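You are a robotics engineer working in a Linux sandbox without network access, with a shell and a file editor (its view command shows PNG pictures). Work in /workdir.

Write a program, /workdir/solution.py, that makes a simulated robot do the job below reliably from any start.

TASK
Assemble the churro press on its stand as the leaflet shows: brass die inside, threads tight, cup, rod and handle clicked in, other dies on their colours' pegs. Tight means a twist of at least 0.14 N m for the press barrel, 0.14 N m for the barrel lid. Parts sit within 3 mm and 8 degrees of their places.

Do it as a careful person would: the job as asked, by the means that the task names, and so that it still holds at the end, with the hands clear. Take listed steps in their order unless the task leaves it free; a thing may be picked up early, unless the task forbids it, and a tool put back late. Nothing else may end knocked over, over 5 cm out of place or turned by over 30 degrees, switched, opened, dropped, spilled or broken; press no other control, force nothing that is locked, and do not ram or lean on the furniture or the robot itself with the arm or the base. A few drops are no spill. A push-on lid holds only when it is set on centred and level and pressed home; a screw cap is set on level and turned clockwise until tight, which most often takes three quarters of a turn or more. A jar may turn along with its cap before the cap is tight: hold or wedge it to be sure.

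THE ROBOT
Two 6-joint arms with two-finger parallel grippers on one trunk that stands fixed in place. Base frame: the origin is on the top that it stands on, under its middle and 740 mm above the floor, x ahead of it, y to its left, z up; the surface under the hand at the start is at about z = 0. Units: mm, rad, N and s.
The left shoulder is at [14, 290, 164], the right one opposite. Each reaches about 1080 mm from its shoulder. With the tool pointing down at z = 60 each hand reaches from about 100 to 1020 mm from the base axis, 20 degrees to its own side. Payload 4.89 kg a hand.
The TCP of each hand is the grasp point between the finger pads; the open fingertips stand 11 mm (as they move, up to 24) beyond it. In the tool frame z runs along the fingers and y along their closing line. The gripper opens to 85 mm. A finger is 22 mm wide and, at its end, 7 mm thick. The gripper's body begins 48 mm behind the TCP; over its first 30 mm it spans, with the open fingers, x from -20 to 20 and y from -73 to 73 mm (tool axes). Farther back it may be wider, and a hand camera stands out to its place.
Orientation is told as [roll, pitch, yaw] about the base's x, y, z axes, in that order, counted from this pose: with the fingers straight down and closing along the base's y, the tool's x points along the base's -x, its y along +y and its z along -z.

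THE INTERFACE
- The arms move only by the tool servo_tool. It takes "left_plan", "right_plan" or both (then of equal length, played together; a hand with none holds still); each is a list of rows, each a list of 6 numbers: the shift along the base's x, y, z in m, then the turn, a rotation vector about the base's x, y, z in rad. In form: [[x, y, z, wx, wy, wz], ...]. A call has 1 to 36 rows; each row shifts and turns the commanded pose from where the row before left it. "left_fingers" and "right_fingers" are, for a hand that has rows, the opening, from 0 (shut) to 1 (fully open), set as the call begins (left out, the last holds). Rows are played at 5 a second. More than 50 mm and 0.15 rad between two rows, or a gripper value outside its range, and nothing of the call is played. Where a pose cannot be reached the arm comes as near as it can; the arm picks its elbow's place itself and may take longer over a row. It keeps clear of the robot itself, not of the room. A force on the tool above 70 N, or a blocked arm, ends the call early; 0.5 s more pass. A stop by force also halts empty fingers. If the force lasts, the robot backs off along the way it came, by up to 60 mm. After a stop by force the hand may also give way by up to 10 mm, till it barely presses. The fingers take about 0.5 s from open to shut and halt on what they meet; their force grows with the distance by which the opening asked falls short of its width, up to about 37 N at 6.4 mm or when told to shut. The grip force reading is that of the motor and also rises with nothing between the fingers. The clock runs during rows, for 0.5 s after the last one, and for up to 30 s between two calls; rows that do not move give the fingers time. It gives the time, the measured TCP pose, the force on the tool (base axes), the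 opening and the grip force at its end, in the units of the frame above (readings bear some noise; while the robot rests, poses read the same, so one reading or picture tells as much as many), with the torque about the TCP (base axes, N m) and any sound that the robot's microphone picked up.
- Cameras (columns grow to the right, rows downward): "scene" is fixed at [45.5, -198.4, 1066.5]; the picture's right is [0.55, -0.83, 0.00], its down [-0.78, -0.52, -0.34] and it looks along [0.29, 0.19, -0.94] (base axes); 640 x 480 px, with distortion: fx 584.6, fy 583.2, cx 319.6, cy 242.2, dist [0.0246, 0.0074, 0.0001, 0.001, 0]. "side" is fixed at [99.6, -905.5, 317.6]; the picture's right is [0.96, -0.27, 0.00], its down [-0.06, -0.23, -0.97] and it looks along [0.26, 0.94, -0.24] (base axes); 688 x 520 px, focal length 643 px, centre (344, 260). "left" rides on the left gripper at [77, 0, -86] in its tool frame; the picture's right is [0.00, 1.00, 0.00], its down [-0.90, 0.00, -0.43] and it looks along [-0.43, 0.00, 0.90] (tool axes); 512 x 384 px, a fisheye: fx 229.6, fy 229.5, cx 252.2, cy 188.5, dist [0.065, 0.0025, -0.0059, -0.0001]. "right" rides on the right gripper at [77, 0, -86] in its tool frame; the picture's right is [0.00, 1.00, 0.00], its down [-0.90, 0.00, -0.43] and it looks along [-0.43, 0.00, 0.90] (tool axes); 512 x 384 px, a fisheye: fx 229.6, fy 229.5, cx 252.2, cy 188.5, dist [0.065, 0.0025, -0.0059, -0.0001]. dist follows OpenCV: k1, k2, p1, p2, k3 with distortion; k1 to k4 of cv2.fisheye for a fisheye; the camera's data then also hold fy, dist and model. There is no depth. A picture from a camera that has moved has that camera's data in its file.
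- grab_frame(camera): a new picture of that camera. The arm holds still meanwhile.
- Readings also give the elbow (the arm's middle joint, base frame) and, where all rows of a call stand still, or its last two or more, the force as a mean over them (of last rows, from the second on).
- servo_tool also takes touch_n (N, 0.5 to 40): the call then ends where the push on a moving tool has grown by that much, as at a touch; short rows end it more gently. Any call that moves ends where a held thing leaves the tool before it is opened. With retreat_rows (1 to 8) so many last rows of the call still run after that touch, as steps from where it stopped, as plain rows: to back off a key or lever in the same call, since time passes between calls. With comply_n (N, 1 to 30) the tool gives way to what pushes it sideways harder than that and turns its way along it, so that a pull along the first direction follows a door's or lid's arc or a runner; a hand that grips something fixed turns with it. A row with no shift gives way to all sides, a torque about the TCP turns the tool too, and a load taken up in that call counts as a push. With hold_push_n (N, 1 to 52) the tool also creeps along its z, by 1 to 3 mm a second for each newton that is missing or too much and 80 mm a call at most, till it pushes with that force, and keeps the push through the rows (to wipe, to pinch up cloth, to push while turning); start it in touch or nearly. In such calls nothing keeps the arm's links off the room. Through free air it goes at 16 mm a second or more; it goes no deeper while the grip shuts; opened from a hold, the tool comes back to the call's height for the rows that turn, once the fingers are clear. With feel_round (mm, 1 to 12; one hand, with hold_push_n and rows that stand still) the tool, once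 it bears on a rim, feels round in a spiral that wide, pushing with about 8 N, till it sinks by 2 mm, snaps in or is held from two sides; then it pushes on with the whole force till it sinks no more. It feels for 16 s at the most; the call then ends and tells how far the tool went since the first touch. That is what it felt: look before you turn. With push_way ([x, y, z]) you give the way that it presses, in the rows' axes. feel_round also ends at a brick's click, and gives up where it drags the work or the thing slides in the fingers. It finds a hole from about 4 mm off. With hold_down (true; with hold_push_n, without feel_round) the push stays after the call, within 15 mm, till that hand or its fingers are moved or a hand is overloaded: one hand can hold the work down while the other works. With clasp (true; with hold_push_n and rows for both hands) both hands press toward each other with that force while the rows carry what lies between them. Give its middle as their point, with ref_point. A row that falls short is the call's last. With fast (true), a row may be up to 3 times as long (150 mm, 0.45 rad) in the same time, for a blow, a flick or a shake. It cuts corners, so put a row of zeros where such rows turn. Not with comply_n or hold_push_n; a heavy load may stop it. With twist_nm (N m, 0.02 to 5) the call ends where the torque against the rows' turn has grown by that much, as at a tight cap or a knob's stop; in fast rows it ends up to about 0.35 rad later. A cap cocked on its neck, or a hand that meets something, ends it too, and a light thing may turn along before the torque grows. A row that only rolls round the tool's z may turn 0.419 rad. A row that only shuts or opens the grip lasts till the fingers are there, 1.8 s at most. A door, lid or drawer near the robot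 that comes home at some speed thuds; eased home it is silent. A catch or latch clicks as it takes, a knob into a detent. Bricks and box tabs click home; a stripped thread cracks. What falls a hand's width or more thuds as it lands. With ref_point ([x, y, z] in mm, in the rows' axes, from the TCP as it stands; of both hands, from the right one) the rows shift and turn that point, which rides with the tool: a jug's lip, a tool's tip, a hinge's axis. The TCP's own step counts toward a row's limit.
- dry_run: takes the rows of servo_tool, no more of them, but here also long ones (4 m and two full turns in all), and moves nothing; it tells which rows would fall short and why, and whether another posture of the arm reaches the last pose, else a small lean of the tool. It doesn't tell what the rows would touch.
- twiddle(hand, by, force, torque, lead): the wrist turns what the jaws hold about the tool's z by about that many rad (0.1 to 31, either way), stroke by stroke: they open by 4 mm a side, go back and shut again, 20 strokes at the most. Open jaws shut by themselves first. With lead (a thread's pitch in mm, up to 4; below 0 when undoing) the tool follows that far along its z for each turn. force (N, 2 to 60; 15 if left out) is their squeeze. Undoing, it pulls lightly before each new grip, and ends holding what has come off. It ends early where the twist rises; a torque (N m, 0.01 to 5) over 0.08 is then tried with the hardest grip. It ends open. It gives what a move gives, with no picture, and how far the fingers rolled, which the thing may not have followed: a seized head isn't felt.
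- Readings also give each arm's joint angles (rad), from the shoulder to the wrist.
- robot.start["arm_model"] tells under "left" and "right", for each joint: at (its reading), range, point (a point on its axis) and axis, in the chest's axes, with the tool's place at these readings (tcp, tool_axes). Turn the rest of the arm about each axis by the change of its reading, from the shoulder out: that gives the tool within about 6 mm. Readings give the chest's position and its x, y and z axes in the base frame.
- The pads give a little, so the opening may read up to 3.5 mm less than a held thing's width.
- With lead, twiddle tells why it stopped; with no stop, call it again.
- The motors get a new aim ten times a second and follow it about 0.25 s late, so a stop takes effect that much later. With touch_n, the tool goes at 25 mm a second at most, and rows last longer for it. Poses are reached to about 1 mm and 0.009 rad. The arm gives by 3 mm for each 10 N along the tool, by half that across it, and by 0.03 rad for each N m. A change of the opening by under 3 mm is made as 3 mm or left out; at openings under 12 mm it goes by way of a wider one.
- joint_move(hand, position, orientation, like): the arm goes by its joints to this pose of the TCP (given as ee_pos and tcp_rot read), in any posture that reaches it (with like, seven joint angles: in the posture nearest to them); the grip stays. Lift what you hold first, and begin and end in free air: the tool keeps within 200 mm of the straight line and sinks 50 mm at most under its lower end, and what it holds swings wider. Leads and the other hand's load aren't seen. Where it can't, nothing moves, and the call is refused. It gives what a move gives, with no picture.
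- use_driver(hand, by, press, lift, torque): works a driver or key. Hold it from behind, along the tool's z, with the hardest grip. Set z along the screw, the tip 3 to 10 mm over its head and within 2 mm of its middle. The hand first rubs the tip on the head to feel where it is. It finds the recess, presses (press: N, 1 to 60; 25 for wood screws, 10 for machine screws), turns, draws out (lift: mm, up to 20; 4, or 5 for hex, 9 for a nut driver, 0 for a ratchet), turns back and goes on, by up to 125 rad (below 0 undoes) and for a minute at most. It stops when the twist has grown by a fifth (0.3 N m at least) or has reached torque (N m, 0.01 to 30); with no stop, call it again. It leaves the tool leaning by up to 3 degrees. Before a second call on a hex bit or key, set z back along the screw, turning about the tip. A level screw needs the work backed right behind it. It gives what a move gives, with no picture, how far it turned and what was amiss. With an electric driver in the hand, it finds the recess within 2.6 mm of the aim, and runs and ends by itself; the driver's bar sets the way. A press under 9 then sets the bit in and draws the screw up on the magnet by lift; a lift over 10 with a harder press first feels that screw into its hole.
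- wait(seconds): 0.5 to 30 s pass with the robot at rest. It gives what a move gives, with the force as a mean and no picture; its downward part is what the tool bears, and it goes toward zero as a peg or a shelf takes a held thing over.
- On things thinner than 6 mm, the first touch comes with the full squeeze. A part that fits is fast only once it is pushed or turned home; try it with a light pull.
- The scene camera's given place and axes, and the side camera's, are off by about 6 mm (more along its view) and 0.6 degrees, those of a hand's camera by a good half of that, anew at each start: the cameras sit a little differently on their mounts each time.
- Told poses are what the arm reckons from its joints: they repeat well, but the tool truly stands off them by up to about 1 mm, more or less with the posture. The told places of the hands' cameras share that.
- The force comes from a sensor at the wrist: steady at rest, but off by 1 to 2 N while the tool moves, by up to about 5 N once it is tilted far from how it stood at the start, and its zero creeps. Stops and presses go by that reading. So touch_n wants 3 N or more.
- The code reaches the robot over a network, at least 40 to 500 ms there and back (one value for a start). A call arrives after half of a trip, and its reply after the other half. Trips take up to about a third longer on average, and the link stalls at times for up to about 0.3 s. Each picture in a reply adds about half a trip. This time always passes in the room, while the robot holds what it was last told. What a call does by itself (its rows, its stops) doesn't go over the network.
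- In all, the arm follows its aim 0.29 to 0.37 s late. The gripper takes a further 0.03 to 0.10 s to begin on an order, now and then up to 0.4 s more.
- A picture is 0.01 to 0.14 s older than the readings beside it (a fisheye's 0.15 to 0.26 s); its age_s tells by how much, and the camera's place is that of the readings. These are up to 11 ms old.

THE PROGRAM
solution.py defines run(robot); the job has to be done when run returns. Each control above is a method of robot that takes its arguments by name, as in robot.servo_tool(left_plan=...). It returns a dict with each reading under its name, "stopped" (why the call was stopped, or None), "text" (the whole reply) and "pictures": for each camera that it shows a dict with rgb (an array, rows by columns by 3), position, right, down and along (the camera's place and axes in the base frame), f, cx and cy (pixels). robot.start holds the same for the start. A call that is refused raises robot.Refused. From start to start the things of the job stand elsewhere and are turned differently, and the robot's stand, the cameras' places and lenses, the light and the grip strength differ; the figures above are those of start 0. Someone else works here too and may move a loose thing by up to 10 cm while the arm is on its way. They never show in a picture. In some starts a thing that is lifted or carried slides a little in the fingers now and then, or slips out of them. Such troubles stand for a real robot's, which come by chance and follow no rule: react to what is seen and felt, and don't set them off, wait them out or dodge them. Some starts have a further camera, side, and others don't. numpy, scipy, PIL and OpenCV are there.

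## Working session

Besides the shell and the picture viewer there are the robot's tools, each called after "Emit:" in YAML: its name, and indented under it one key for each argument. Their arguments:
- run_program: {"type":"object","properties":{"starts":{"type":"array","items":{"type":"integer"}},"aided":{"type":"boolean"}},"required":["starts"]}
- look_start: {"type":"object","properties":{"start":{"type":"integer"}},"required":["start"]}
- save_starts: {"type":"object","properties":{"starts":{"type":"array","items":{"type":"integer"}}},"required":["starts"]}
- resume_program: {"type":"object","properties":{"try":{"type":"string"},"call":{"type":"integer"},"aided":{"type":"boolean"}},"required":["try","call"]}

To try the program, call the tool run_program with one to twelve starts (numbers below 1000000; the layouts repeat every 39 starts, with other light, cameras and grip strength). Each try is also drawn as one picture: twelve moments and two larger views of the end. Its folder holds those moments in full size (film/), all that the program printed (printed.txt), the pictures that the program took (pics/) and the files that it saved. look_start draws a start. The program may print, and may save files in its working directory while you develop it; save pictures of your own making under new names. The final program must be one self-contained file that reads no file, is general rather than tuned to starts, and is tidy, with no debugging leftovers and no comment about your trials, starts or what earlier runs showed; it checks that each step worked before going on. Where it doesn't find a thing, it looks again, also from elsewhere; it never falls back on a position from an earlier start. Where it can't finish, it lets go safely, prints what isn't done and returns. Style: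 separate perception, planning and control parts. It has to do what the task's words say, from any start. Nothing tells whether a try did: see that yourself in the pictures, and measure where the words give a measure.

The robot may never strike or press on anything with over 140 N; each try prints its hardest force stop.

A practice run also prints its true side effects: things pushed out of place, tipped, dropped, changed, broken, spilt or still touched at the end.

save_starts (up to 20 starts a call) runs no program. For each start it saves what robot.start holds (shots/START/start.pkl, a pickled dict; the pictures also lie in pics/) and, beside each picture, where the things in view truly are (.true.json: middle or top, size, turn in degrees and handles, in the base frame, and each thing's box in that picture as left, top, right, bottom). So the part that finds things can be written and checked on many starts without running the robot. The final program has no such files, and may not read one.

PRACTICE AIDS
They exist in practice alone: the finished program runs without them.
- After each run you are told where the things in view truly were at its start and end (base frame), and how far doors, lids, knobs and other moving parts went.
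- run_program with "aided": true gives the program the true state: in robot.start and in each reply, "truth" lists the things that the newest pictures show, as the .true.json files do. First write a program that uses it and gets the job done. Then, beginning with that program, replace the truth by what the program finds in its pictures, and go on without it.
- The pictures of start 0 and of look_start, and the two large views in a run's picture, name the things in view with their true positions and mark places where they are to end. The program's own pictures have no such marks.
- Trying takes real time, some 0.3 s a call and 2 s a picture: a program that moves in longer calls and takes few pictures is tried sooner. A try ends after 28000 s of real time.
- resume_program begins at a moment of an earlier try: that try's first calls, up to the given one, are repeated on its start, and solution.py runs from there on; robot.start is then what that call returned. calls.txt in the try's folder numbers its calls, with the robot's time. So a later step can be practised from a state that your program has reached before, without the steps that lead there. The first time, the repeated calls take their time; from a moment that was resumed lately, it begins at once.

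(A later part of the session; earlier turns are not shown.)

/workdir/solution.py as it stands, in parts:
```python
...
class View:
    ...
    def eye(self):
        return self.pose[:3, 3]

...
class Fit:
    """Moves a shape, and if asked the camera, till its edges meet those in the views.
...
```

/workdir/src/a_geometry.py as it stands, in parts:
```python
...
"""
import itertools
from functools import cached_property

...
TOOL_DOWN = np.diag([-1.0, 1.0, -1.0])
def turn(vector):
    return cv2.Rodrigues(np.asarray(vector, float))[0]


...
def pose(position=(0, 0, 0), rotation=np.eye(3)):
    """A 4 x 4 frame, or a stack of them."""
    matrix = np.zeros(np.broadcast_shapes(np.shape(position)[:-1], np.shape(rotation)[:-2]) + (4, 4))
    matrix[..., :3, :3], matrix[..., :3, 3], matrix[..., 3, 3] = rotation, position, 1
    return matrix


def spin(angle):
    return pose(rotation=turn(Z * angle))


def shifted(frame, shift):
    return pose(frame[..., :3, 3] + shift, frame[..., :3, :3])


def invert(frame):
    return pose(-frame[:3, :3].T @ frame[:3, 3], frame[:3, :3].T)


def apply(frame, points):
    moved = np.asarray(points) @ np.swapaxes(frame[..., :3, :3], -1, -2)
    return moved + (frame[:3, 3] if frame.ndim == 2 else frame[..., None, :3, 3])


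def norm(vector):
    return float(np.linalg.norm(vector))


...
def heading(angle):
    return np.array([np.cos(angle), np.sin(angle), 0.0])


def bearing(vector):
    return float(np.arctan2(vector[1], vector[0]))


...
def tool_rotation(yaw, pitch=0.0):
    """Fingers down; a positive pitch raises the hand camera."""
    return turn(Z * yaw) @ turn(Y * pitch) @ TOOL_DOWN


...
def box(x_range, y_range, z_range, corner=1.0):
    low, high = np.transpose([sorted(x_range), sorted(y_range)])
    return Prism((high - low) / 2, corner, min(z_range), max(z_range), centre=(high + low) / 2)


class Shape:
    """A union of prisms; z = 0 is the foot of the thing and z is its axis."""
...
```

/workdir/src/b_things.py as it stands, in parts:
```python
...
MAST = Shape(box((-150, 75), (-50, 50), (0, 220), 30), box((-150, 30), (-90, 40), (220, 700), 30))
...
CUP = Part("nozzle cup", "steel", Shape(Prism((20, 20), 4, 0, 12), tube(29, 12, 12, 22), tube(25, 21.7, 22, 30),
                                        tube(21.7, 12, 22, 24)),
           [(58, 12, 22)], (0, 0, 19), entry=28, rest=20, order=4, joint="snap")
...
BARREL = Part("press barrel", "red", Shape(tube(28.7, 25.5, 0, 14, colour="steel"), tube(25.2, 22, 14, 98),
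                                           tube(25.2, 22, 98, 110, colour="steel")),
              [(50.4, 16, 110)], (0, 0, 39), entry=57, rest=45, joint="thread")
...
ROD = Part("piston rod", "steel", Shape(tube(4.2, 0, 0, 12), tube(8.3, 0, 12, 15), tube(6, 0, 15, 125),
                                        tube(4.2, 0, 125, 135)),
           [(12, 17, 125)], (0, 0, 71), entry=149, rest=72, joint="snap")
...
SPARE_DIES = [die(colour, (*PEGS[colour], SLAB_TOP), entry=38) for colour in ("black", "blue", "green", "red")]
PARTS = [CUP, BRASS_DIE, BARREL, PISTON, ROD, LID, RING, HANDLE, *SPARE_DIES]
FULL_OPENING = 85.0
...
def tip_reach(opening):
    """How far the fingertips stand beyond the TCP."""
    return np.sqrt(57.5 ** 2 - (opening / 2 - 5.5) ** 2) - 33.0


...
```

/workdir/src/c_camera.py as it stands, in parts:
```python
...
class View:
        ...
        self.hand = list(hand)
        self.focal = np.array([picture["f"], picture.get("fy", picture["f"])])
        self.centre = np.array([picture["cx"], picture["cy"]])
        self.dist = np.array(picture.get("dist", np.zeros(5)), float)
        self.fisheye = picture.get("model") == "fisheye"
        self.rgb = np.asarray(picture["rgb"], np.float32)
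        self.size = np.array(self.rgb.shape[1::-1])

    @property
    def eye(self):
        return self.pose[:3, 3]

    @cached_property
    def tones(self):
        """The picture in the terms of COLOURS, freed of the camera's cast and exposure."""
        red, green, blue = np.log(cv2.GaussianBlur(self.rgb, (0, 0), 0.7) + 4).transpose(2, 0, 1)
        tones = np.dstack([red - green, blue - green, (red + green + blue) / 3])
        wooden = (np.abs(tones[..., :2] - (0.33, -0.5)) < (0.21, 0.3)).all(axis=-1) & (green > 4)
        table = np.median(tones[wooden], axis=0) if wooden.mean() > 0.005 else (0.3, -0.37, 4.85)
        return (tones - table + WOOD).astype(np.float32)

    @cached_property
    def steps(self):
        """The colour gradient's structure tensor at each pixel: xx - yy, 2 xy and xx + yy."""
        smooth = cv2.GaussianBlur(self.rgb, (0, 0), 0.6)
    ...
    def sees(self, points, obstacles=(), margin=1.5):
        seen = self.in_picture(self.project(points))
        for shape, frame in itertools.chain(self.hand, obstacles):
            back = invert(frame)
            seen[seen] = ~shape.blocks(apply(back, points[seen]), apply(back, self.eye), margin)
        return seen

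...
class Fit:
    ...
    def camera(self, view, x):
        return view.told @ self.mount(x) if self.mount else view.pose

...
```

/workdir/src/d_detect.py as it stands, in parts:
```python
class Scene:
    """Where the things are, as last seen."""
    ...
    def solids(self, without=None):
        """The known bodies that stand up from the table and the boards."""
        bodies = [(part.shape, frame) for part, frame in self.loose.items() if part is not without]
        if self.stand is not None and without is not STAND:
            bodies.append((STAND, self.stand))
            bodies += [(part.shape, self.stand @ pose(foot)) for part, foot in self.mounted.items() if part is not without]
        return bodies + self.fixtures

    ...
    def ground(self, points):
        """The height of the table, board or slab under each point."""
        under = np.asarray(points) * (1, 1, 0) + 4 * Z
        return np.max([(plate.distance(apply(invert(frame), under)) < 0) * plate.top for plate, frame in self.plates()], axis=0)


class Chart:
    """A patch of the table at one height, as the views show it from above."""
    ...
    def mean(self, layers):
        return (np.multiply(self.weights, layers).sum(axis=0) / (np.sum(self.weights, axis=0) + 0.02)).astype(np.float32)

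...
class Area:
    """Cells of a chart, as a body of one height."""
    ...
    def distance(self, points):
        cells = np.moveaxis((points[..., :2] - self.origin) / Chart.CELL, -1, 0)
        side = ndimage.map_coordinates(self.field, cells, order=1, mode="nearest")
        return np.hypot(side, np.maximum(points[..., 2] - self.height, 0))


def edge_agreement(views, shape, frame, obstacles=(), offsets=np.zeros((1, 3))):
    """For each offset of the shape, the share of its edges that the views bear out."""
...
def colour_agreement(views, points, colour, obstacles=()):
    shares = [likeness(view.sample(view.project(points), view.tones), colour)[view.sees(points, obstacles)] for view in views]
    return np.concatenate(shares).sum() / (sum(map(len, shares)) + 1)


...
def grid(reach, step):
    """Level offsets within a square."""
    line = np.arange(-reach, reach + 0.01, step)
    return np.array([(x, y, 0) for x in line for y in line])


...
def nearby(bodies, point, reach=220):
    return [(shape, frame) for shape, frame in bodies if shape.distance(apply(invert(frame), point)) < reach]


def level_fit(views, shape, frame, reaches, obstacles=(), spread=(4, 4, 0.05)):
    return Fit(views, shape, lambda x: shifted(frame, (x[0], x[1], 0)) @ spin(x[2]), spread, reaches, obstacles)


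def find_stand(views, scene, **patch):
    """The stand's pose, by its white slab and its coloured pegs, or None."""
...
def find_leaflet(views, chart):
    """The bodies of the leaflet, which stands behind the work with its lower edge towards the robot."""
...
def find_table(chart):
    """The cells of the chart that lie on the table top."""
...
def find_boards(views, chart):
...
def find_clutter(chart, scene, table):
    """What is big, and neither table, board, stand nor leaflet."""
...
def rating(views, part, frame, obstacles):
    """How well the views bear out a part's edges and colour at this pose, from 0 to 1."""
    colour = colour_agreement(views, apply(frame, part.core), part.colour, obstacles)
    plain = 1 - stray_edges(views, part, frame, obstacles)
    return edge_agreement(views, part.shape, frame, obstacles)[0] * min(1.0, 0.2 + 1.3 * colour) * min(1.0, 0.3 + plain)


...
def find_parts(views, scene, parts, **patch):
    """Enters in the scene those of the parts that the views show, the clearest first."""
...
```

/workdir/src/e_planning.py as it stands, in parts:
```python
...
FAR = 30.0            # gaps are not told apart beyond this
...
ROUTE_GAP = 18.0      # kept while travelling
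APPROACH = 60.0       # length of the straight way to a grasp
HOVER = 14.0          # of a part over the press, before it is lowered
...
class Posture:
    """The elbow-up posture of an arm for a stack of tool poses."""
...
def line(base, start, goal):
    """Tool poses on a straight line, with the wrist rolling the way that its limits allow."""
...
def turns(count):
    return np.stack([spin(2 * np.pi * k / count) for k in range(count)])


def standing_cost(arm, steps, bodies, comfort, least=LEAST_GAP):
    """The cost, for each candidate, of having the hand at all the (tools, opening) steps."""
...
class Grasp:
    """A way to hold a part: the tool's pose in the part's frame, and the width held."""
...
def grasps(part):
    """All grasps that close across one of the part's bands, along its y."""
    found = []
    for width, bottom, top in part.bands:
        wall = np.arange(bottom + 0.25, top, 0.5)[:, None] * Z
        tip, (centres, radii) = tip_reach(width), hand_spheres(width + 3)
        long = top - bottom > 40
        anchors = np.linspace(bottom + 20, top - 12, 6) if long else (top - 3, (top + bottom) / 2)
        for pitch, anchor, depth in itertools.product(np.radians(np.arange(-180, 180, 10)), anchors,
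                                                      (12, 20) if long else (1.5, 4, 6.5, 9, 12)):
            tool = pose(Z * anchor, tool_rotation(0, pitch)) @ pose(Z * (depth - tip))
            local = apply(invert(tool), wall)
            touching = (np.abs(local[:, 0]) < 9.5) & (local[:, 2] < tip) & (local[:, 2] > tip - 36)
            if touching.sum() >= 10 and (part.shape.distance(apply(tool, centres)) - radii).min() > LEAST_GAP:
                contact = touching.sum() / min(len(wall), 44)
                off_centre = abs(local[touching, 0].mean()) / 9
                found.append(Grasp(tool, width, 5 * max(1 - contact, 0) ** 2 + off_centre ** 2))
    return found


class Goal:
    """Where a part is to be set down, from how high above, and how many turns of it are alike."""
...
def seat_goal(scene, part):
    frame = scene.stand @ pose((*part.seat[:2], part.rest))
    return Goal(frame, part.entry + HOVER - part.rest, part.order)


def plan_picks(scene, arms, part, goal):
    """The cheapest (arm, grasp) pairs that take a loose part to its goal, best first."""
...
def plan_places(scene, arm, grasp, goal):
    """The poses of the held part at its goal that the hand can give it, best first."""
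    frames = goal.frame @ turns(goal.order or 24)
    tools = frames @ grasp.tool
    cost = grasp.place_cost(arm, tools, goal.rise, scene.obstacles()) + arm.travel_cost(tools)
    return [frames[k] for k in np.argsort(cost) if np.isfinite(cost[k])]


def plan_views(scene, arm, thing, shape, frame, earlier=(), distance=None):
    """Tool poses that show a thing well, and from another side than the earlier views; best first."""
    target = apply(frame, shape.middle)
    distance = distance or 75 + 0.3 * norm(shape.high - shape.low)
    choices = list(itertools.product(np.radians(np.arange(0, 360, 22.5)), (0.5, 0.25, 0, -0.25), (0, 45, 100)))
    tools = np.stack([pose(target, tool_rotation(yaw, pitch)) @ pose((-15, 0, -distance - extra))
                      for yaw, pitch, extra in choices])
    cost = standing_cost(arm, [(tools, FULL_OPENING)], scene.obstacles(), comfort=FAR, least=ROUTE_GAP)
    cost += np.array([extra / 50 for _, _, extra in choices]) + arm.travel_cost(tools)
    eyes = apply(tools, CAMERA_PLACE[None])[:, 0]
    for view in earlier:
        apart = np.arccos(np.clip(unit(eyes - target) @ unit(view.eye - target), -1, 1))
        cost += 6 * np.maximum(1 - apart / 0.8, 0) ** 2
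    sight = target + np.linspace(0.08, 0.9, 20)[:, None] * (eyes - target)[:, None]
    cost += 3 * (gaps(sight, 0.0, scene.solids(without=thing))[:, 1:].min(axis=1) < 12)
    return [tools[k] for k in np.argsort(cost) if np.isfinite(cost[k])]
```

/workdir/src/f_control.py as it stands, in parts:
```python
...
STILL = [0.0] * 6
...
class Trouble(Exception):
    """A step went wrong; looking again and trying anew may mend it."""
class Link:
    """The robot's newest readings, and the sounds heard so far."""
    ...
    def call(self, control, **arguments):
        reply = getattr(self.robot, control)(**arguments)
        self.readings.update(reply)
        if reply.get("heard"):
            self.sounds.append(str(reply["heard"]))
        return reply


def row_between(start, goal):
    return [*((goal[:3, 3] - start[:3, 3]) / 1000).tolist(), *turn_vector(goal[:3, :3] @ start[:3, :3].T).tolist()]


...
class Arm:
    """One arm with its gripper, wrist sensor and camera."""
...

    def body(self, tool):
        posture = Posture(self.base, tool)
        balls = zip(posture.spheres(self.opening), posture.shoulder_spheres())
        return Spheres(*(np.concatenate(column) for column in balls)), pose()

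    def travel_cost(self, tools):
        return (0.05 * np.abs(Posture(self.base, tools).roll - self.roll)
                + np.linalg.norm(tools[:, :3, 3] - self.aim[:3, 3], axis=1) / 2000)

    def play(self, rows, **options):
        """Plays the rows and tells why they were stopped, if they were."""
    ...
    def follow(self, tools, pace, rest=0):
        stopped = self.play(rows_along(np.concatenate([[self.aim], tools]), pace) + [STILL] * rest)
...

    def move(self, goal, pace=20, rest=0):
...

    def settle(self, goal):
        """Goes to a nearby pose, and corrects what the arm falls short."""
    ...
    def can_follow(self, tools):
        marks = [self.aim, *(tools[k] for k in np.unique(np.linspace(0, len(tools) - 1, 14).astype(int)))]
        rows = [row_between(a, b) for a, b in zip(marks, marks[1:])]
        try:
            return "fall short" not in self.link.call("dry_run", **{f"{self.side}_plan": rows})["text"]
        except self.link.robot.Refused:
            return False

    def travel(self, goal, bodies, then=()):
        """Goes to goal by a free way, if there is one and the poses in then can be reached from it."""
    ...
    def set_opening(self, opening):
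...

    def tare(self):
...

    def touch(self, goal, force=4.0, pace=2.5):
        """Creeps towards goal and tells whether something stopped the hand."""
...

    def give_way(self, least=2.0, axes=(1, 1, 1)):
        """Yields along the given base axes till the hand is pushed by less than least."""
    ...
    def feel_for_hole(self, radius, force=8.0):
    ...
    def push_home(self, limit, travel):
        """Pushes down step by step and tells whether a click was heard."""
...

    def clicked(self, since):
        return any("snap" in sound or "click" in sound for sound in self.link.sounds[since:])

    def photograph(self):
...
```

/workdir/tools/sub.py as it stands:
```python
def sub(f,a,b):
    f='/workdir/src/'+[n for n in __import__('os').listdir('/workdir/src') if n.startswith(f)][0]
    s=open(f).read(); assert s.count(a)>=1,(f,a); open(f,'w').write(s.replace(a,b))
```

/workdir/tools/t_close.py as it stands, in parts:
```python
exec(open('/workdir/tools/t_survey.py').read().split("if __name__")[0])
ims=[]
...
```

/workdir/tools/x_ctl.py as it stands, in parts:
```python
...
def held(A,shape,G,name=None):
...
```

```bash
cd /workdir; cat > /tmp/e.py <<'E'
import sys; sys.path.insert(0,'/workdir/tools')
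from sub import sub
# ---- detection additions
open('/workdir/src/d_detect.py','a').write('''

def find_foot(views, frame, obstacles):
    """The cup's pose with the turn of its square foot, which only low views show."""
    foot, hiding = Shape(CUP.shape.prisms[0]), [(Shape(*CUP.shape.prisms[1:]), frame), *obstacles]
    angles = np.radians(np.arange(0, 90, 1.5))
    agreement = [edge_agreement(views, foot, frame @ spin(angle), hiding)[0] for angle in angles]
    return frame @ spin(angles[np.argmax(ndimage.gaussian_filter1d(agreement, 1, mode="wrap"))])


def find_held(view, part, tool, grasp):
    """The pose of a part between the fingers, where it can only have slid along the pads."""
    def slid(frame):
        inner = invert(tool) @ frame
        return Fit([view], part.shape, lambda x: tool @ pose(x[:3], turn(Y * x[3])) @ inner, (2, 1, 2, 0.04), (3, 2, 1.5)).pose

    expected = tool @ invert(grasp)
    offsets = grid(15, 1.5)[:, [0, 2, 1]] @ tool[:3, :3].T
    rough = []
    for tilt in np.arange(-0.6, 0.61, 0.1):
        frame = tool @ pose(rotation=turn(Y * tilt)) @ invert(grasp)
        agreement = edge_agreement([view], part.shape, frame, offsets=offsets)
        agreement -= 0.004 * np.linalg.norm(offsets, axis=1) + 0.15 * abs(tilt)
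        rough.append((agreement.max(), shifted(frame, offsets[agreement.argmax()])))
    near, far = slid(expected), slid(max(rough, key=lambda guess: guess[0])[1])
    return far if rating([view], part, far, ()) > rating([view], part, near, ()) + 0.06 else near
''')
# ---- planning
sub('e_','''                                                      (12, 20) if long else (1.5, 4, 6.5, 9, 12)):''','''                                                      (12, 20) if long and width > 20 else depths):''')
sub('e_','''        for pitch, anchor, depth in itertools''','''        depths = (-3, 1.5, 12, 20) if long else (1.5, 4, 6.5, 9, 12)
        for pitch, anchor, depth in itertools''')
sub('e_','earlier=(), distance=None):','earlier=(), low=False):')
sub('e_','''    distance = distance or 75 + 0.3 * norm(shape.high - shape.low)
    choices = list(itertools.product(np.radians(np.arange(0, 360, 22.5)), (0.5, 0.25, 0, -0.25), (0, 45, 100)))
    tools = np.stack([pose(target, tool_rotation(yaw, pitch)) @ pose((-15, 0, -distance - extra))
''','''    distance = 75 + 0.3 * norm(shape.high - shape.low)
    pitches, extras = ((-0.7, -0.85), (-35, 0, 45)) if low else ((0.5, 0.25, 0, -0.25), (0, 45, 100))
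    choices = list(itertools.product(np.radians(np.arange(0, 360, 22.5)), pitches, extras))
    tools = np.stack([pose(target, tool_rotation(yaw, pitch)) @ pose((-15, 0, -distance - extra))
''')
sub('e_','''def plan_views(''','''def free_spots(scene, part, near):
    """Level places on the table or a board with room all round, best first."""
    spots = grid(400, 20) + (340, 0, 0)
    spots = spots[np.abs(spots[:, 0] - 340) < 150]
    radius = norm(part.shape.high - part.shape.low) / 2
    rim = spots[:, None] + radius * np.array([heading(angle) for angle in np.arange(0, 6.28, 0.4)])
    spots[:, 2] = scene.ground(spots)
    bodies = [*scene.solids(without=part), *scene.clutter, (scene.beyond, pose())]
    room = np.min([shape.distance(apply(invert(frame), spots + 10 * Z)) for shape, frame in bodies], axis=0) - radius
    merit = np.minimum(room, 70) - 0.06 * np.linalg.norm(spots - near, axis=1) - 0.15 * np.abs(spots[:, 0] - 380)
    merit[(room < 10) | (np.ptp(scene.ground(rim), axis=1) > 0)] = -np.inf
    chosen = []
    for k in np.argsort(-merit)[:np.isfinite(merit).sum()]:
        if all(norm(spots[k] - other) > 90 for other in chosen):
            chosen.append(spots[k])
    return chosen


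def resting_goals(scene, part, near, spots=3):
    """Goals for putting a part down in the meantime: upright ones first, then lying ones."""
    lying = [turn(Z * yaw) @ turn(X * np.pi / 2) for yaw in np.arange(0, 6.28, np.pi / 4)]
    for ways in ([np.eye(3)] if part is not ROD else [], lying):
        for spot, way in itertools.product(free_spots(scene, part, near)[:spots], ways):
            frame = pose(spot, way) @ pose(-part.shape.middle)
            frame = shifted(frame, Z * (spot[2] - apply(frame, part.skin)[:, 2].min()))
            yield Goal(frame, 25, 2 if part.oblong and way[2, 2] < 0.5 else 0)


def plan_fetch(scene, arms, part):
    """A goal and the picks for it: the part's seat, or else a rest from which it gets there."""
    seat, start = seat_goal(scene, part), scene.loose[part]
    picks = plan_picks(scene, arms, part, seat)
    if picks:
        return seat, picks
    trial = copy.copy(scene)
    for goal in resting_goals(scene, part, start[:3, 3]):
        trial.loose = {**scene.loose, part: goal.frame}
        picks = plan_picks(scene, arms, part, goal)
        if picks and plan_picks(trial, arms, part, seat):
            return goal, picks
    return seat, []


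def plan_screwing(scene, arms, part):
    """For each arm that can: (stroke, arm, tool), the angle of a stroke and the pose at which it begins."""
    width, bottom, top = part.bands[0]
    height = part.seat[2] + max(top - 26, bottom + 3) + tip_reach(width)
    tool, options = scene.stand @ pose(Z * height, TOOL_DOWN), []
    for arm in arms:
        rolls = np.arange(2.7, -2.71, -0.1)
        tools = np.stack([tool @ spin(Posture(arm.base, tool).roll - roll) for roll in rolls])
        steps = [(tools, width), (tools, width + 10), (backed(tools, APPROACH), width + 10)]
        cost = standing_cost(arm, steps, scene.obstacles(without=part), comfort=10, least=4)
        runs, count = ndimage.label(np.isfinite(cost))
        if count:
            run = np.flatnonzero(runs == np.bincount(runs[runs > 0]).argmax())
            options.append((0.1 * (len(run) - 1), cost[run].mean(), arm, shifted(tools[run[0]], Z * (part.rest - part.seat[2]))))
    return [(stroke, arm, tool) for stroke, cost, arm, tool in sorted(options, key=lambda o: o[1] - o[0]) if stroke > 0.5]


def plan_pressing(scene, arms, point, opening):
    """The (arm, tool) pairs that set the fingertips straight down on a point, best first."""
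    tools = pose(point + Z * tip_reach(opening), TOOL_DOWN) @ turns(24)
    options = []
    for arm in arms:
        cost = standing_cost(arm, [(backed(tools, 3), opening)], scene.obstacles(), comfort=10) + arm.travel_cost(tools)
        options += [(c, arm, tool) for c, tool in zip(cost, tools) if np.isfinite(c)]
    return [option[1:] for option in sorted(options, key=lambda option: option[0])]


def plan_views(''')
sub('a_','import itertools\n','import copy\nimport itertools\n')
# ---- control
sub('f_','''        reply = getattr(self.robot, control)(**arguments)
''','''        try:
            reply = getattr(self.robot, control)(**arguments)
        except self.robot.Refused as refusal:
            raise Trouble(f"{control} was refused: {refusal}") from refusal
''')
sub('f_','except self.link.robot.Refused:','except Trouble:')
sub('f_','''    def body(self, tool):''','''    @property
    def load(self):
        """The pose of the held part."""
        return self.tool @ invert(self.grasp.tool)

    def holds(self, width):
        return width - 5 < self.opening < width + 3

    def body(self, tool):''')
sub('f_','''    def clicked(self''','''    def twist_about(self, point, angle, pace, twist):
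        """Turns about the upright through point under a light push, and tells whether the twist stopped it."""
        steps = [pose(point) @ spin(a) @ pose(-point) @ self.aim for a in np.linspace(0, angle, int(abs(angle) / pace) + 2)]
        rows = [row_between(a, b) for a, b in zip(steps, steps[1:])]
        return bool(self.play(rows, hold_push_n=4, push_way=[0, 0, -1], twist_nm=twist))

    def tighten(self, twist):
        """Turns on in small steps till the twist is reached, and tells whether it was."""
        for _ in range(24):
            if self.twist > twist:
                return True
            if self.roll < 0.03 - Posture.ROLL_LIMIT:
                break
            self.play([[0.0, 0.0, 0.0, 0.0, 0.0, -0.012], STILL, STILL])
        return False

    def clicked(self''')
E
python3 /tmp/e.py
cat > src/g_look.py <<'E'


# ============================================================================
# Looking about
# ============================================================================

UNSEEN = [(Shape(box((-100, 800), (-700, 700), (0, 145))), pose()), (Shape(box((560, 800), (-400, 400), (0, 265))), pose())]
SURVEY_POSES = (((450, 450, 320), 0.3), ((440, 170, 300), 0.15), ((270, 130, 290), 0.45), ((330, 380, 290), 0.6))
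CALIBRATION_POSES = ((-1.5, 0, 190, 25), (0, -0.35, 190, -10), (0, 0, 190, 25), (1.5, 0.35, 180, 50))


class Watcher:
    """Takes the hand cameras to where they see a thing, and keeps the scene up to date."""

    def __init__(self, arms, scene):
        self.arms, self.scene = arms, scene

    def obstacles(self):
        return self.scene.obstacles() + (UNSEEN if self.scene.beyond is None else [])

    def park(self, arm):
        if norm(arm.aim[:3, 3] - arm.home[:3, 3]) > 5 and not arm.travel(arm.home, self.obstacles()):
            arm.move(shifted(arm.aim, Z * np.clip(400 - arm.aim[2, 3], 0, 80)))
            if not arm.travel(arm.home, self.obstacles()):
                raise Trouble(f"the {arm.side} arm finds no way back")

    def go(self, arm, tool, then=()):
        """Takes the arm to a pose, with the other one out of the way, and tells whether it could."""
        self.park(arm.other)
        return arm.travel(tool, self.obstacles(), then)

    def overview(self, shift=(0, 0, 0)):
        """Views of the whole table, by arm."""
        views = {arm: [] for arm in self.arms}
        for arm in self.arms:
            self.park(arm)
            arm.set_opening(FULL_OPENING)
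            for position, pitch in SURVEY_POSES:
                position = np.add(position, shift) * (1, np.sign(arm.base[1]), 1)
                if self.go(arm, pose(position, tool_rotation(0, pitch))):
                    views[arm].append(arm.photograph())
        return views

    def survey(self):
        """Finds the stand, calibrates the cameras on it, and then finds everything else."""
        scene = self.scene
        for arm in self.arms:
            arm.move(shifted(arm.aim, Z * max(340 - arm.aim[2, 3], 0)), 30)
        for shift in ((0, 0, 0), (-50, -60, 40), (60, 40, 60)):
            own = self.overview(shift)
            views = sum(own.values(), [])
            scene.stand = find_stand(views, scene)
            if scene.stand is not None:
                break
        else:
            raise Trouble("the stand is not to be seen")
        find_furnishings(views, scene)
        find_parts(views, scene, PARTS)
        for arm in self.arms[::-1]:
            self.calibrate(arm, own[arm])
        find_furnishings(views, scene)
        find_parts(views, scene, PARTS)

    def calibrate(self, arm, views):
        centre = self.scene.stand[:3, 3]
        for yaw, pitch, height, offset in CALIBRATION_POSES:
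            yaw += bearing(centre - arm.base) / 2
            for share in (1, 0.6):
                tool = pose(centre + offset * heading(share * yaw) + height * Z, tool_rotation(share * yaw, pitch))
                if stands_free(self.scene, arm, tool) and self.go(arm, tool):
                    views = [*views, arm.photograph()]
                    break
        arm.mount, fit = calibrate(views, self.scene.stand)
        self.scene.stand = shifted(fit.pose, -Z * fit.pose[2, 3])

    def close_views(self, thing, shape, frame, low=False, earlier=()):
        """Two views of a thing from different sides, if possible by the nearer arm."""
        views = []
        for arm in sorted(self.arms, key=lambda arm: norm(arm.base - frame[:3, 3])):
            for _ in range(2 - len(views)):
                for tool in plan_views(self.scene, arm, thing, shape, frame, [*earlier, *views], low)[:5]:
                    self.park(arm.other)
                    if arm.opening < FULL_OPENING - 3:
                        arm.set_opening(FULL_OPENING)
                    if self.go(arm, tool):
                        views.append(arm.photograph())
                        break
        return views

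    def missed(self, views, middle):
        """The loose parts near middle that the views show to be gone from their places."""
        gone = []
        for part, frame in self.scene.loose.items():
            obstacles = nearby(self.scene.solids(without=part), frame[:3, 3])
            showing = [view for view in views if view.sees(apply(frame, part.core), obstacles).mean() > 0.8]
            if showing and norm(frame[:3, 3] - middle) < 160:
                if edge_agreement(showing, part.shape, frame, obstacles, grid(3, 1)).max() < 0.2:
                    gone.append(part)
        return gone

    def locate(self, part):
        """Brings the pose of a loose part up to date: by close views, and by a search where it has gone."""
        scene, views = self.scene, []
        for search in range(6):
            if part not in scene.loose:
                if search > 1:
                    scene.tumbled.add(part)
                self.search(shift=(-25 * (search % 3), -30 * (search % 2), 10 * search))
                continue
            known = dict(scene.loose)
            middle = apply(known[part], part.shape.middle)
            views = self.close_views(part, part.shape, known[part])
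            if not views:
                raise Trouble("no camera can get a view of it")
            find_parts(views, scene, {part, *self.missed(views, middle)}, centre=middle, half=(170, 170))
            scene.loose = {**{other: frame for other, frame in known.items() if other is not part}, **scene.loose}
            if part in scene.loose and norm(apply(scene.loose[part], part.shape.middle) - middle) < 25:
                break
        else:
            raise Trouble("it is not to be seen")
        if part is CUP and scene.loose[part][2, 2] > 0.7:
            low = self.close_views(part, part.shape, scene.loose[part], low=True)
            scene.loose[part] = find_foot(low, scene.loose[part], nearby(scene.solids(without=part), middle))

    def search(self, shift):
        """Looks over the whole table for the stand and the parts that are not mounted."""
        scene = self.scene
        views = sum(self.overview(shift).values(), [])
        stand = find_stand(views, scene)
        if stand is not None:
            scene.stand = stand
        find_parts(views, scene, [part for part in PARTS if part not in scene.mounted])

    def confirm(self, arm, part):
        """Corrects the place of a loose part by this arm's own camera, and tells whether it is still there."""
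        view, frame = arm.photograph(), self.scene.loose[part]
        obstacles = nearby(self.scene.solids(without=part), frame[:3, 3])
        frame = level_fit([view], part.shape, frame, (5, 3, 2, 1.5), obstacles, spread=(2, 2, 1e-4)).pose
        if rating([view], part, frame, obstacles) < 0.22 or norm(frame[:3, 3] - self.scene.loose[part][:3, 3]) > 4:
            return False
        self.scene.loose[part] = frame
        return True

    def check_hold(self, arm, view):
        """Corrects the grasp by what the camera shows of the held part."""
        frame = find_held(view, arm.held, arm.tool, arm.grasp.tool)
        change = invert(arm.load) @ frame
        if np.linalg.norm(apply(change, arm.held.skin) - arm.held.skin, axis=1).max() > 2.5:
            arm.grasp = Grasp(invert(frame) @ arm.tool, arm.grasp.width)

    def check_press(self, arm, view):
        """Corrects the stand's pose by this arm's own camera."""
        scene = self.scene
        hiding = [(arm.held.shape, arm.load)] if arm.held else []
        fit = level_fit([view], scene.press(), scene.stand, (6, 4, 2.5, 1.5, 1.5), hiding, spread=(3, 3, 0.02))
        if fit.support > 0.3:
            scene.stand = fit.pose
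            return
        stand = find_stand([view], scene, centre=scene.stand[:3, 3], half=(240, 240))
        if stand is None:
            raise Trouble("the stand is not where it was")
        scene.stand = stand

    def is_seated(self, view, part):
        frame = self.scene.stand @ pose(self.scene.mounted[part])
        obstacles = self.scene.solids(without=part)
        return colour_agreement([view], apply(frame, part.core), part.colour, obstacles) > 0.3
E
cat > src/h_job.py <<'E'


# ============================================================================
# The job
# ============================================================================

ATTEMPTS = 8
THREAD_PITCH, TIGHT = 3.0, 0.32   # mm, N m


class Assembler:
    """Takes each part in turn to its seat, and mends what goes wrong on the way."""

    def __init__(self, robot):
        self.link, self.scene = Link(robot), Scene()
        self.arms = [Arm(self.link, "left"), Arm(self.link, "right")]
        self.arms[0].other, self.arms[1].other = self.arms[::-1]
        self.watcher = Watcher(self.arms, self.scene)
        self.done = set()

    def holder(self):
        return next((arm for arm in self.arms if arm.held), None)

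    def mount(self, part):
        """Gets a part onto its seat and fastens it; tells whether that worked."""
        for _ in range(ATTEMPTS):
            try:
                if part not in self.scene.mounted:
                    self.set_on(self.holder() or self.fetch(part))
                if part not in self.done:
                    self.fasten(part)
                return True
            except Trouble as trouble:
                print(f"{part.name}: {trouble}")
                self.note_losses()
        return False

    def note_losses(self):
        for arm in self.arms:
            if arm.held and not arm.holds(arm.grasp.width):
                fallen = arm.load
                self.scene.loose[arm.held] = shifted(fallen, Z * (20 - apply(fallen, arm.held.shape.middle)[2]))
                self.scene.tumbled.add(arm.held)
                arm.held = None

    def fetch(self, part):
        """Picks a part up in a grasp that suits its seat, if need be after resting it elsewhere."""
        for _ in range(4):
            self.watcher.locate(part)
            goal, picks = plan_fetch(self.scene, self.arms, part)
            arm = self.pick(part, picks)
            if goal.is_seat:
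                return arm
            self.put_down(arm, goal)
        raise Trouble("it cannot be turned the right way up")

    def pick(self, part, picks):
        scene = self.scene
        for arm, grasp in picks[:8]:
            self.watcher.park(arm.other)
            arm.set_opening(grasp.approach_opening)
            target = scene.loose[part] @ grasp.tool
            if self.watcher.go(arm, backed(target, APPROACH), then=[target]):
                break
        else:
            raise Trouble("there is no way to grip it")
        if not self.watcher.confirm(arm, part):
            raise Trouble("it has moved")
        target = scene.loose[part] @ grasp.tool
        self.grip(arm, target, grasp.width, grasp.approach_opening)
        arm.held, arm.grasp = part, Grasp(invert(scene.loose.pop(part)) @ arm.tool, grasp.width)
        arm.move(shifted(arm.aim, Z * 30), pace=6)
        return arm

    def grip(self, arm, target, width, opening):
        """Feels the way in to target and closes the fingers there."""
        arm.settle(backed(target, 35))
        arm.tare()
        if not arm.touch(target, force=5, pace=3.5):
            arm.settle(target)
        else:
            arm.give_way()
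        if norm(arm.tool[:3, 3] - target[:3, 3]) < 3:
            arm.set_opening(0)
            if arm.holds(width):
                return
            arm.set_opening(opening)
        arm.move(backed(target, APPROACH))
        raise Trouble("the fingers did not close on it")

    def hover(self, arm, goal_of):
        """Brings the held part right over its goal, going by what the camera shows there."""
        for _ in range(4):
            goal = goal_of()
            for frame in plan_places(self.scene, arm, arm.grasp, goal)[:6]:
                tool = frame @ arm.grasp.tool
                if self.watcher.go(arm, shifted(tool, Z * goal.rise), then=[tool]):
                    break
            else:
                return None
            view = arm.photograph()
            self.watcher.check_hold(arm, view)
            if goal.is_seat:
                self.watcher.check_press(arm, view)
            frame = goal_of().frame @ invert(goal.frame) @ frame
            change = row_between(tool, frame @ arm.grasp.tool)
            if norm(change[:3]) < 0.004 and norm(change[3:]) < 0.04:
                arm.settle(shifted(frame @ arm.grasp.tool, Z * (goal.rise - HOVER / 2)))
                return frame
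        raise Trouble("it does not stay in place over its goal")

    def let_go(self, arm, width):
        arm.give_way(least=2.5)
        arm.held = None
        arm.set_opening(width + 9)
        arm.move(backed(arm.aim, 12), pace=5)
        arm.move(backed(arm.aim, APPROACH - 12), rest=2)

    def put_down(self, arm, goal=None):
        """Rests the held part on a free place."""
        part = arm.held
        for goal in itertools.chain([goal] if goal else [], resting_goals(self.scene, part, arm.aim[:3, 3], spots=5)):
            frame = self.hover(arm, lambda: goal)
            if frame is not None:
                arm.tare()
                arm.touch(shifted(frame @ arm.grasp.tool, -Z * 5))
                self.scene.loose[part] = arm.load
                if frame[2, 2] < 0.5 and part is not BARREL:
                    self.scene.tumbled.add(part)
                self.let_go(arm, arm.grasp.width)
                return
        raise Trouble("there is no place to put it down")

    def set_on(self, arm):
        """Lowers the held part onto its seat, pushes it home if it snaps in, and lets go."""
        part, scene = arm.held, self.scene
        frame = self.hover(arm, lambda: seat_goal(scene, part))
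        if frame is None:
            self.put_down(arm)
            raise Trouble("it has to be gripped in another way")
        above, sounds = arm.aim, len(self.link.sounds)
        if not self.lower(arm, frame):
            arm.move(shifted(arm.aim, Z * (above[2, 3] - arm.aim[2, 3])), pace=6)
            raise Trouble("it does not go onto its seat")
        if part.joint == "snap" and not arm.clicked(sounds):
            arm.push_home(limit=40, travel=5)
        scene.mounted[part] = np.append(part.seat[:2], part.rest if part.joint == "thread" else part.seat[2])
        if part.joint in ("loose", "slide") or part.joint == "snap" and arm.clicked(sounds):
            self.done.add(part)
        self.let_go(arm, arm.grasp.width)
        self.watcher.is_seated(arm.photograph(), part)

    def lower(self, arm, frame):
        """Lowers the held part till it rests at frame, feeling for the way where it catches."""
        part = arm.held
        searches = [lambda: arm.feel_for_hole(4)] * 3
        if part is CUP:
            twists = [lambda a=angle: arm.twist_about(arm.load[:3, 3], a, 0.02, 0.15) for angle in (-0.15, 0.3, 0.6, -1.5)]
            searches = [*twists[:2], searches[0], *twists[2:], searches[0]]
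        arm.tare()
        depth = 0 if part.joint == "slide" else 4
        touched = arm.touch(shifted(frame @ arm.grasp.tool, -Z * depth))
        for search in [*searches, None]:
            if not arm.holds(arm.grasp.width):
                raise Trouble("it slipped out of the fingers")
            if arm.load[2, 3] < frame[2, 3] + 2.3:
                break
            if search is None:
                return False
            search()
        if part.joint == "slide":
            arm.move(shifted(arm.aim, Z * (frame[2, 3] - arm.load[2, 3])), pace=5)
        elif not touched:
            arm.touch(shifted(arm.aim, -Z * 4))
        return True

    def fasten(self, part):
        if part.joint == "thread":
            self.screw(part)
        else:
            self.press(part)
        self.done.add(part)

    def press(self, part):
        """Clicks a part in with the fingertips."""
        opening, top = (16, 24) if part is CUP else (0, part.shape.height)
        point = apply(self.scene.stand, part.seat + Z * top)
        for arm, tool in plan_pressing(self.scene, self.arms, point, opening)[:6]:
            self.watcher.park(arm.other)
            arm.set_opening(opening)
            if self.watcher.go(arm, backed(tool, 35), then=[tool]):
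                break
        else:
            raise Trouble("there is no way to press it in")
        self.watcher.check_press(arm, arm.photograph())
        tool = shifted(tool, apply(self.scene.stand, part.seat + Z * top) - point)
        arm.settle(backed(tool, 12))
        arm.tare()
        sounds = len(self.link.sounds)
        arm.touch(backed(tool, -5))
        clicked = arm.clicked(sounds) or arm.push_home(limit=52, travel=6)
        arm.move(backed(tool, APPROACH), pace=10)
        if not clicked:
            raise Trouble("it does not click in")

    def screw(self, part):
        """Turns a part that has been set on, stroke by stroke, till it is tight."""
        scene, width = self.scene, part.bands[0][0]
        for stroke, arm, tool in plan_screwing(scene, self.arms, part):
            self.watcher.park(arm.other)
            arm.set_opening(width + 14)
            if self.watcher.go(arm, backed(tool, APPROACH), then=[tool]):
                break
        else:
            raise Trouble("there is no way to turn it")
        stand = scene.stand
        self.watcher.check_press(arm, arm.photograph())
        tool = shifted(tool, scene.stand[:3, 3] - stand[:3, 3])
        self.grip(arm, tool, width, width + 14)
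        turned, tight = 0.0, False
        while not tight and turned < 22:
            arm.give_way(least=2, axes=(1, 1, 0))
            roll = arm.roll
            stopped = arm.twist_about(arm.aim[:3, 3], -stroke, 0.14, 0.2)
            tight = stopped and arm.tighten(TIGHT)
            turned += roll - arm.roll
            arm.give_way(least=2)
            if not tight:
                arm.set_opening(width + 10)
                sunk = min(THREAD_PITCH * turned / (2 * np.pi), part.rest - part.seat[2])
                start = pose(np.append(arm.aim[:2, 3], tool[2, 3] - sunk), tool[:3, :3])
                arm.follow(line(arm.base, arm.aim, start)[1:], pace=10, rest=2)
                arm.tare()
                arm.set_opening(0)
        self.let_go(arm, width)
        if not tight:
            scene.loose[part] = scene.stand @ pose(scene.mounted.pop(part))
            raise Trouble("its thread does not take")
        scene.mounted[part] = part.seat

    def finish(self):
        """Leaves the hands empty and clear of the work."""
        for arm in self.arms:
            try:
                if arm.held:
                    self.put_down(arm)
                self.watcher.park(arm)
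            except Trouble as trouble:
                print(trouble)


def run(robot):
    job = Assembler(robot)
    try:
        job.watcher.survey()
        for part in PARTS[:-len(SPARE_DIES)]:
            if not job.mount(part):
                break
        for part in SPARE_DIES:
            if job.holder():
                job.put_down(job.holder())
            job.mount(part)
    except Trouble as trouble:
        print(trouble)
    job.finish()
    missing = [part.name for part in PARTS if part not in job.done]
    print("Not done: " + ", ".join(missing) if missing else "The churro press is assembled.")
E
cat > /tmp/e.py <<'E'
import sys; sys.path.insert(0,'/workdir/tools')
from sub import sub
sub('d_','def resting_ways','''def find_furnishings(views, scene):
    """Enters the table, the leaflet, the boards and the clutter in the scene."""
    chart = Chart(views, 0)
    table = find_table(chart)
    scene.beyond = Area(chart, ~table, 20)
    scene.fixtures = [(MAST, pose()), *find_leaflet(views, chart)]
    scene.boards = find_boards(views, chart)
    scene.clutter = [(find_clutter(chart, scene, table), pose())]


def resting_ways''')
sub('d_','''    if part is ROD:
        yield from''','''    if part in scene.hints:
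        yield scene.hints[part]
    if part is ROD:
        yield from''')
sub('d_','''    for part in parts:
        scene.loose.pop(part, None)
''','''    scene.hints = {part: scene.loose.pop(part) for part in parts if part in scene.loose}
''')
sub('d_','self.tumbled, self.ratings = set(), {}','self.tumbled, self.ratings, self.hints = set(), {}, {}')
sub('e_','''    def __init__(self, frame, rise, order=0):
        self.frame, self.rise, self.order = frame, rise, order''','''    def __init__(self, frame, rise, order=0, is_seat=False):
        self.frame, self.rise, self.order, self.is_seat = frame, rise, order, is_seat''')
sub('e_','part.rest, part.order)','part.rest, part.order, is_seat=True)')
sub('e_','def backed(','''def stands_free(scene, arm, tool):
    return np.isfinite(standing_cost(arm, [(tool[None], FULL_OPENING)], scene.obstacles(), FAR, ROUTE_GAP)[0])


def backed(''')
E
python3 /tmp/e.py; cat runs/016_start0/printed.txt | tail -30; grep -n "heard\|stopped" -r runs/016_start0/calls.txt | head
```

```text
   truth buffer ring ([226.0, 86.0, 164.0], -140.0, 0, [156.0, 172.0])
   truth piston rod ([226.0, 87.0, 139.0], -60.0, 0, [71.0, 206.0])
   located [ 256.82 -205.67    8.  ] 0.75 127
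shut right p [ 257.7 -205.9   37.7] rot [0.003, -0.003, 0.448] F [-0.6, 0.0, 0.4] T [-0.01, -0.01, 0.02] w 24.1 37.0 | None {}
   held [ 1.14 -0.19 -2.23] [-0.1   0.41] 0.71 137
under right p [379.9 -70.2 274.8] rot [-0.006, -1.15, 1.576] F [2.7, -2.3, -0.8] T [0.19, -0.02, 0.29] w 24.1 36.5 | None {}
hover right p [226.5  85.9 242.7] rot [0.004, -0.016, -0.169] F [-0.6, 0.7, -0.6] T [-0.09, -0.07, 0.03] w 24.1 36.8 | None {}
   truth cross handle ([225.0, 86.0, 224.0], -10.0, 1, [213.0, 236.0])
   truth piston rod ([226.0, 87.0, 139.0], -60.0, 0, [71.0, 206.0])
touch right p [226.7  86.2 226.9] rot [0.005, -0.012, -0.171] F [-0.4, 0.3, 1.1] T [-0.01, 0.03, 0.01] w 24.1 36.9 | stopped in row 11 (right hand): the force on the tool changed by as much as was asked; the commanded pose now lies on the row's line, as far along as the tool got {}
   handle foot 194.97832263632944
   truth cross handle ([225.0, 87.0, 209.0], -10.0, 0, [197.0, 220.0])
push right p [226.7  86.2 226.8] rot [0.005, -0.012, -0.171] F [-0.4, 0.0, 2.6] T [0.01, 0.04, 0.01] w 24.1 36.4 | None {}
   handle foot 194.87832263632944 None
push right p [226.9  86.4 226.7] rot [0.005, -0.012, -0.171] F [-0.1, -0.3, 7.0] T [-0.04, 0.11, 0.03] w 24.1 36.6 | None {}
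   handle foot 194.77832263632942 None
push right p [227.1  86.7 226.6] rot [0.005, -0.012, -0.171] F [-0.3, -0.4, 9.5] T [-0.06, 0.13, 0.02] w 24.1 37.0 | None {}
   handle foot 194.67832263632943 None
push right p [226.6  86.8 226.6] rot [0.007, -0.014, -0.171] F [-0.1, -0.2, 13.9] T [-0.08, 0.08, 0.03] w 24.1 36.7 | None {}
   handle foot 194.6808558798259 None
push right p [227.4  87.  226. ] rot [0.009, -0.014, -0.171] F [-1.0, -0.6, 15.7] T [0.02, 0.06, 0.01] w 24.1 36.6 | None {}
   handle foot 194.0819821832598 None
push right p [226.9  86.9 225.7] rot [0.004, -0.012, -0.169] F [-1.0, -0.8, 16.8] T [-0.24, 0.12, 0.01] w 24.1 36.7 | None {'heard': 'snap'}
   handle foot 193.77787120837203 snap
   truth cross handle ([225.0, 87.0, 207.0], -10.0, 0, [196.0, 219.0])
   truth piston rod ([226.0, 87.0, 139.0], -60.0, 0, [71.0, 206.0])
   truth cross handle ([226.0, 87.0, 207.0], -10.0, 0, [196.0, 218.0])
   truth piston rod ([226.0, 87.0, 139.0], -60.0, 0, [71.0, 206.0])
   truth buffer ring ([226.0, 87.0, 164.0], -140.0, 0, [156.0, 172.0])
   truth barrel lid ([225.0, 87.0, 148.0], -43.0, 0, [139.0, 156.0])
```

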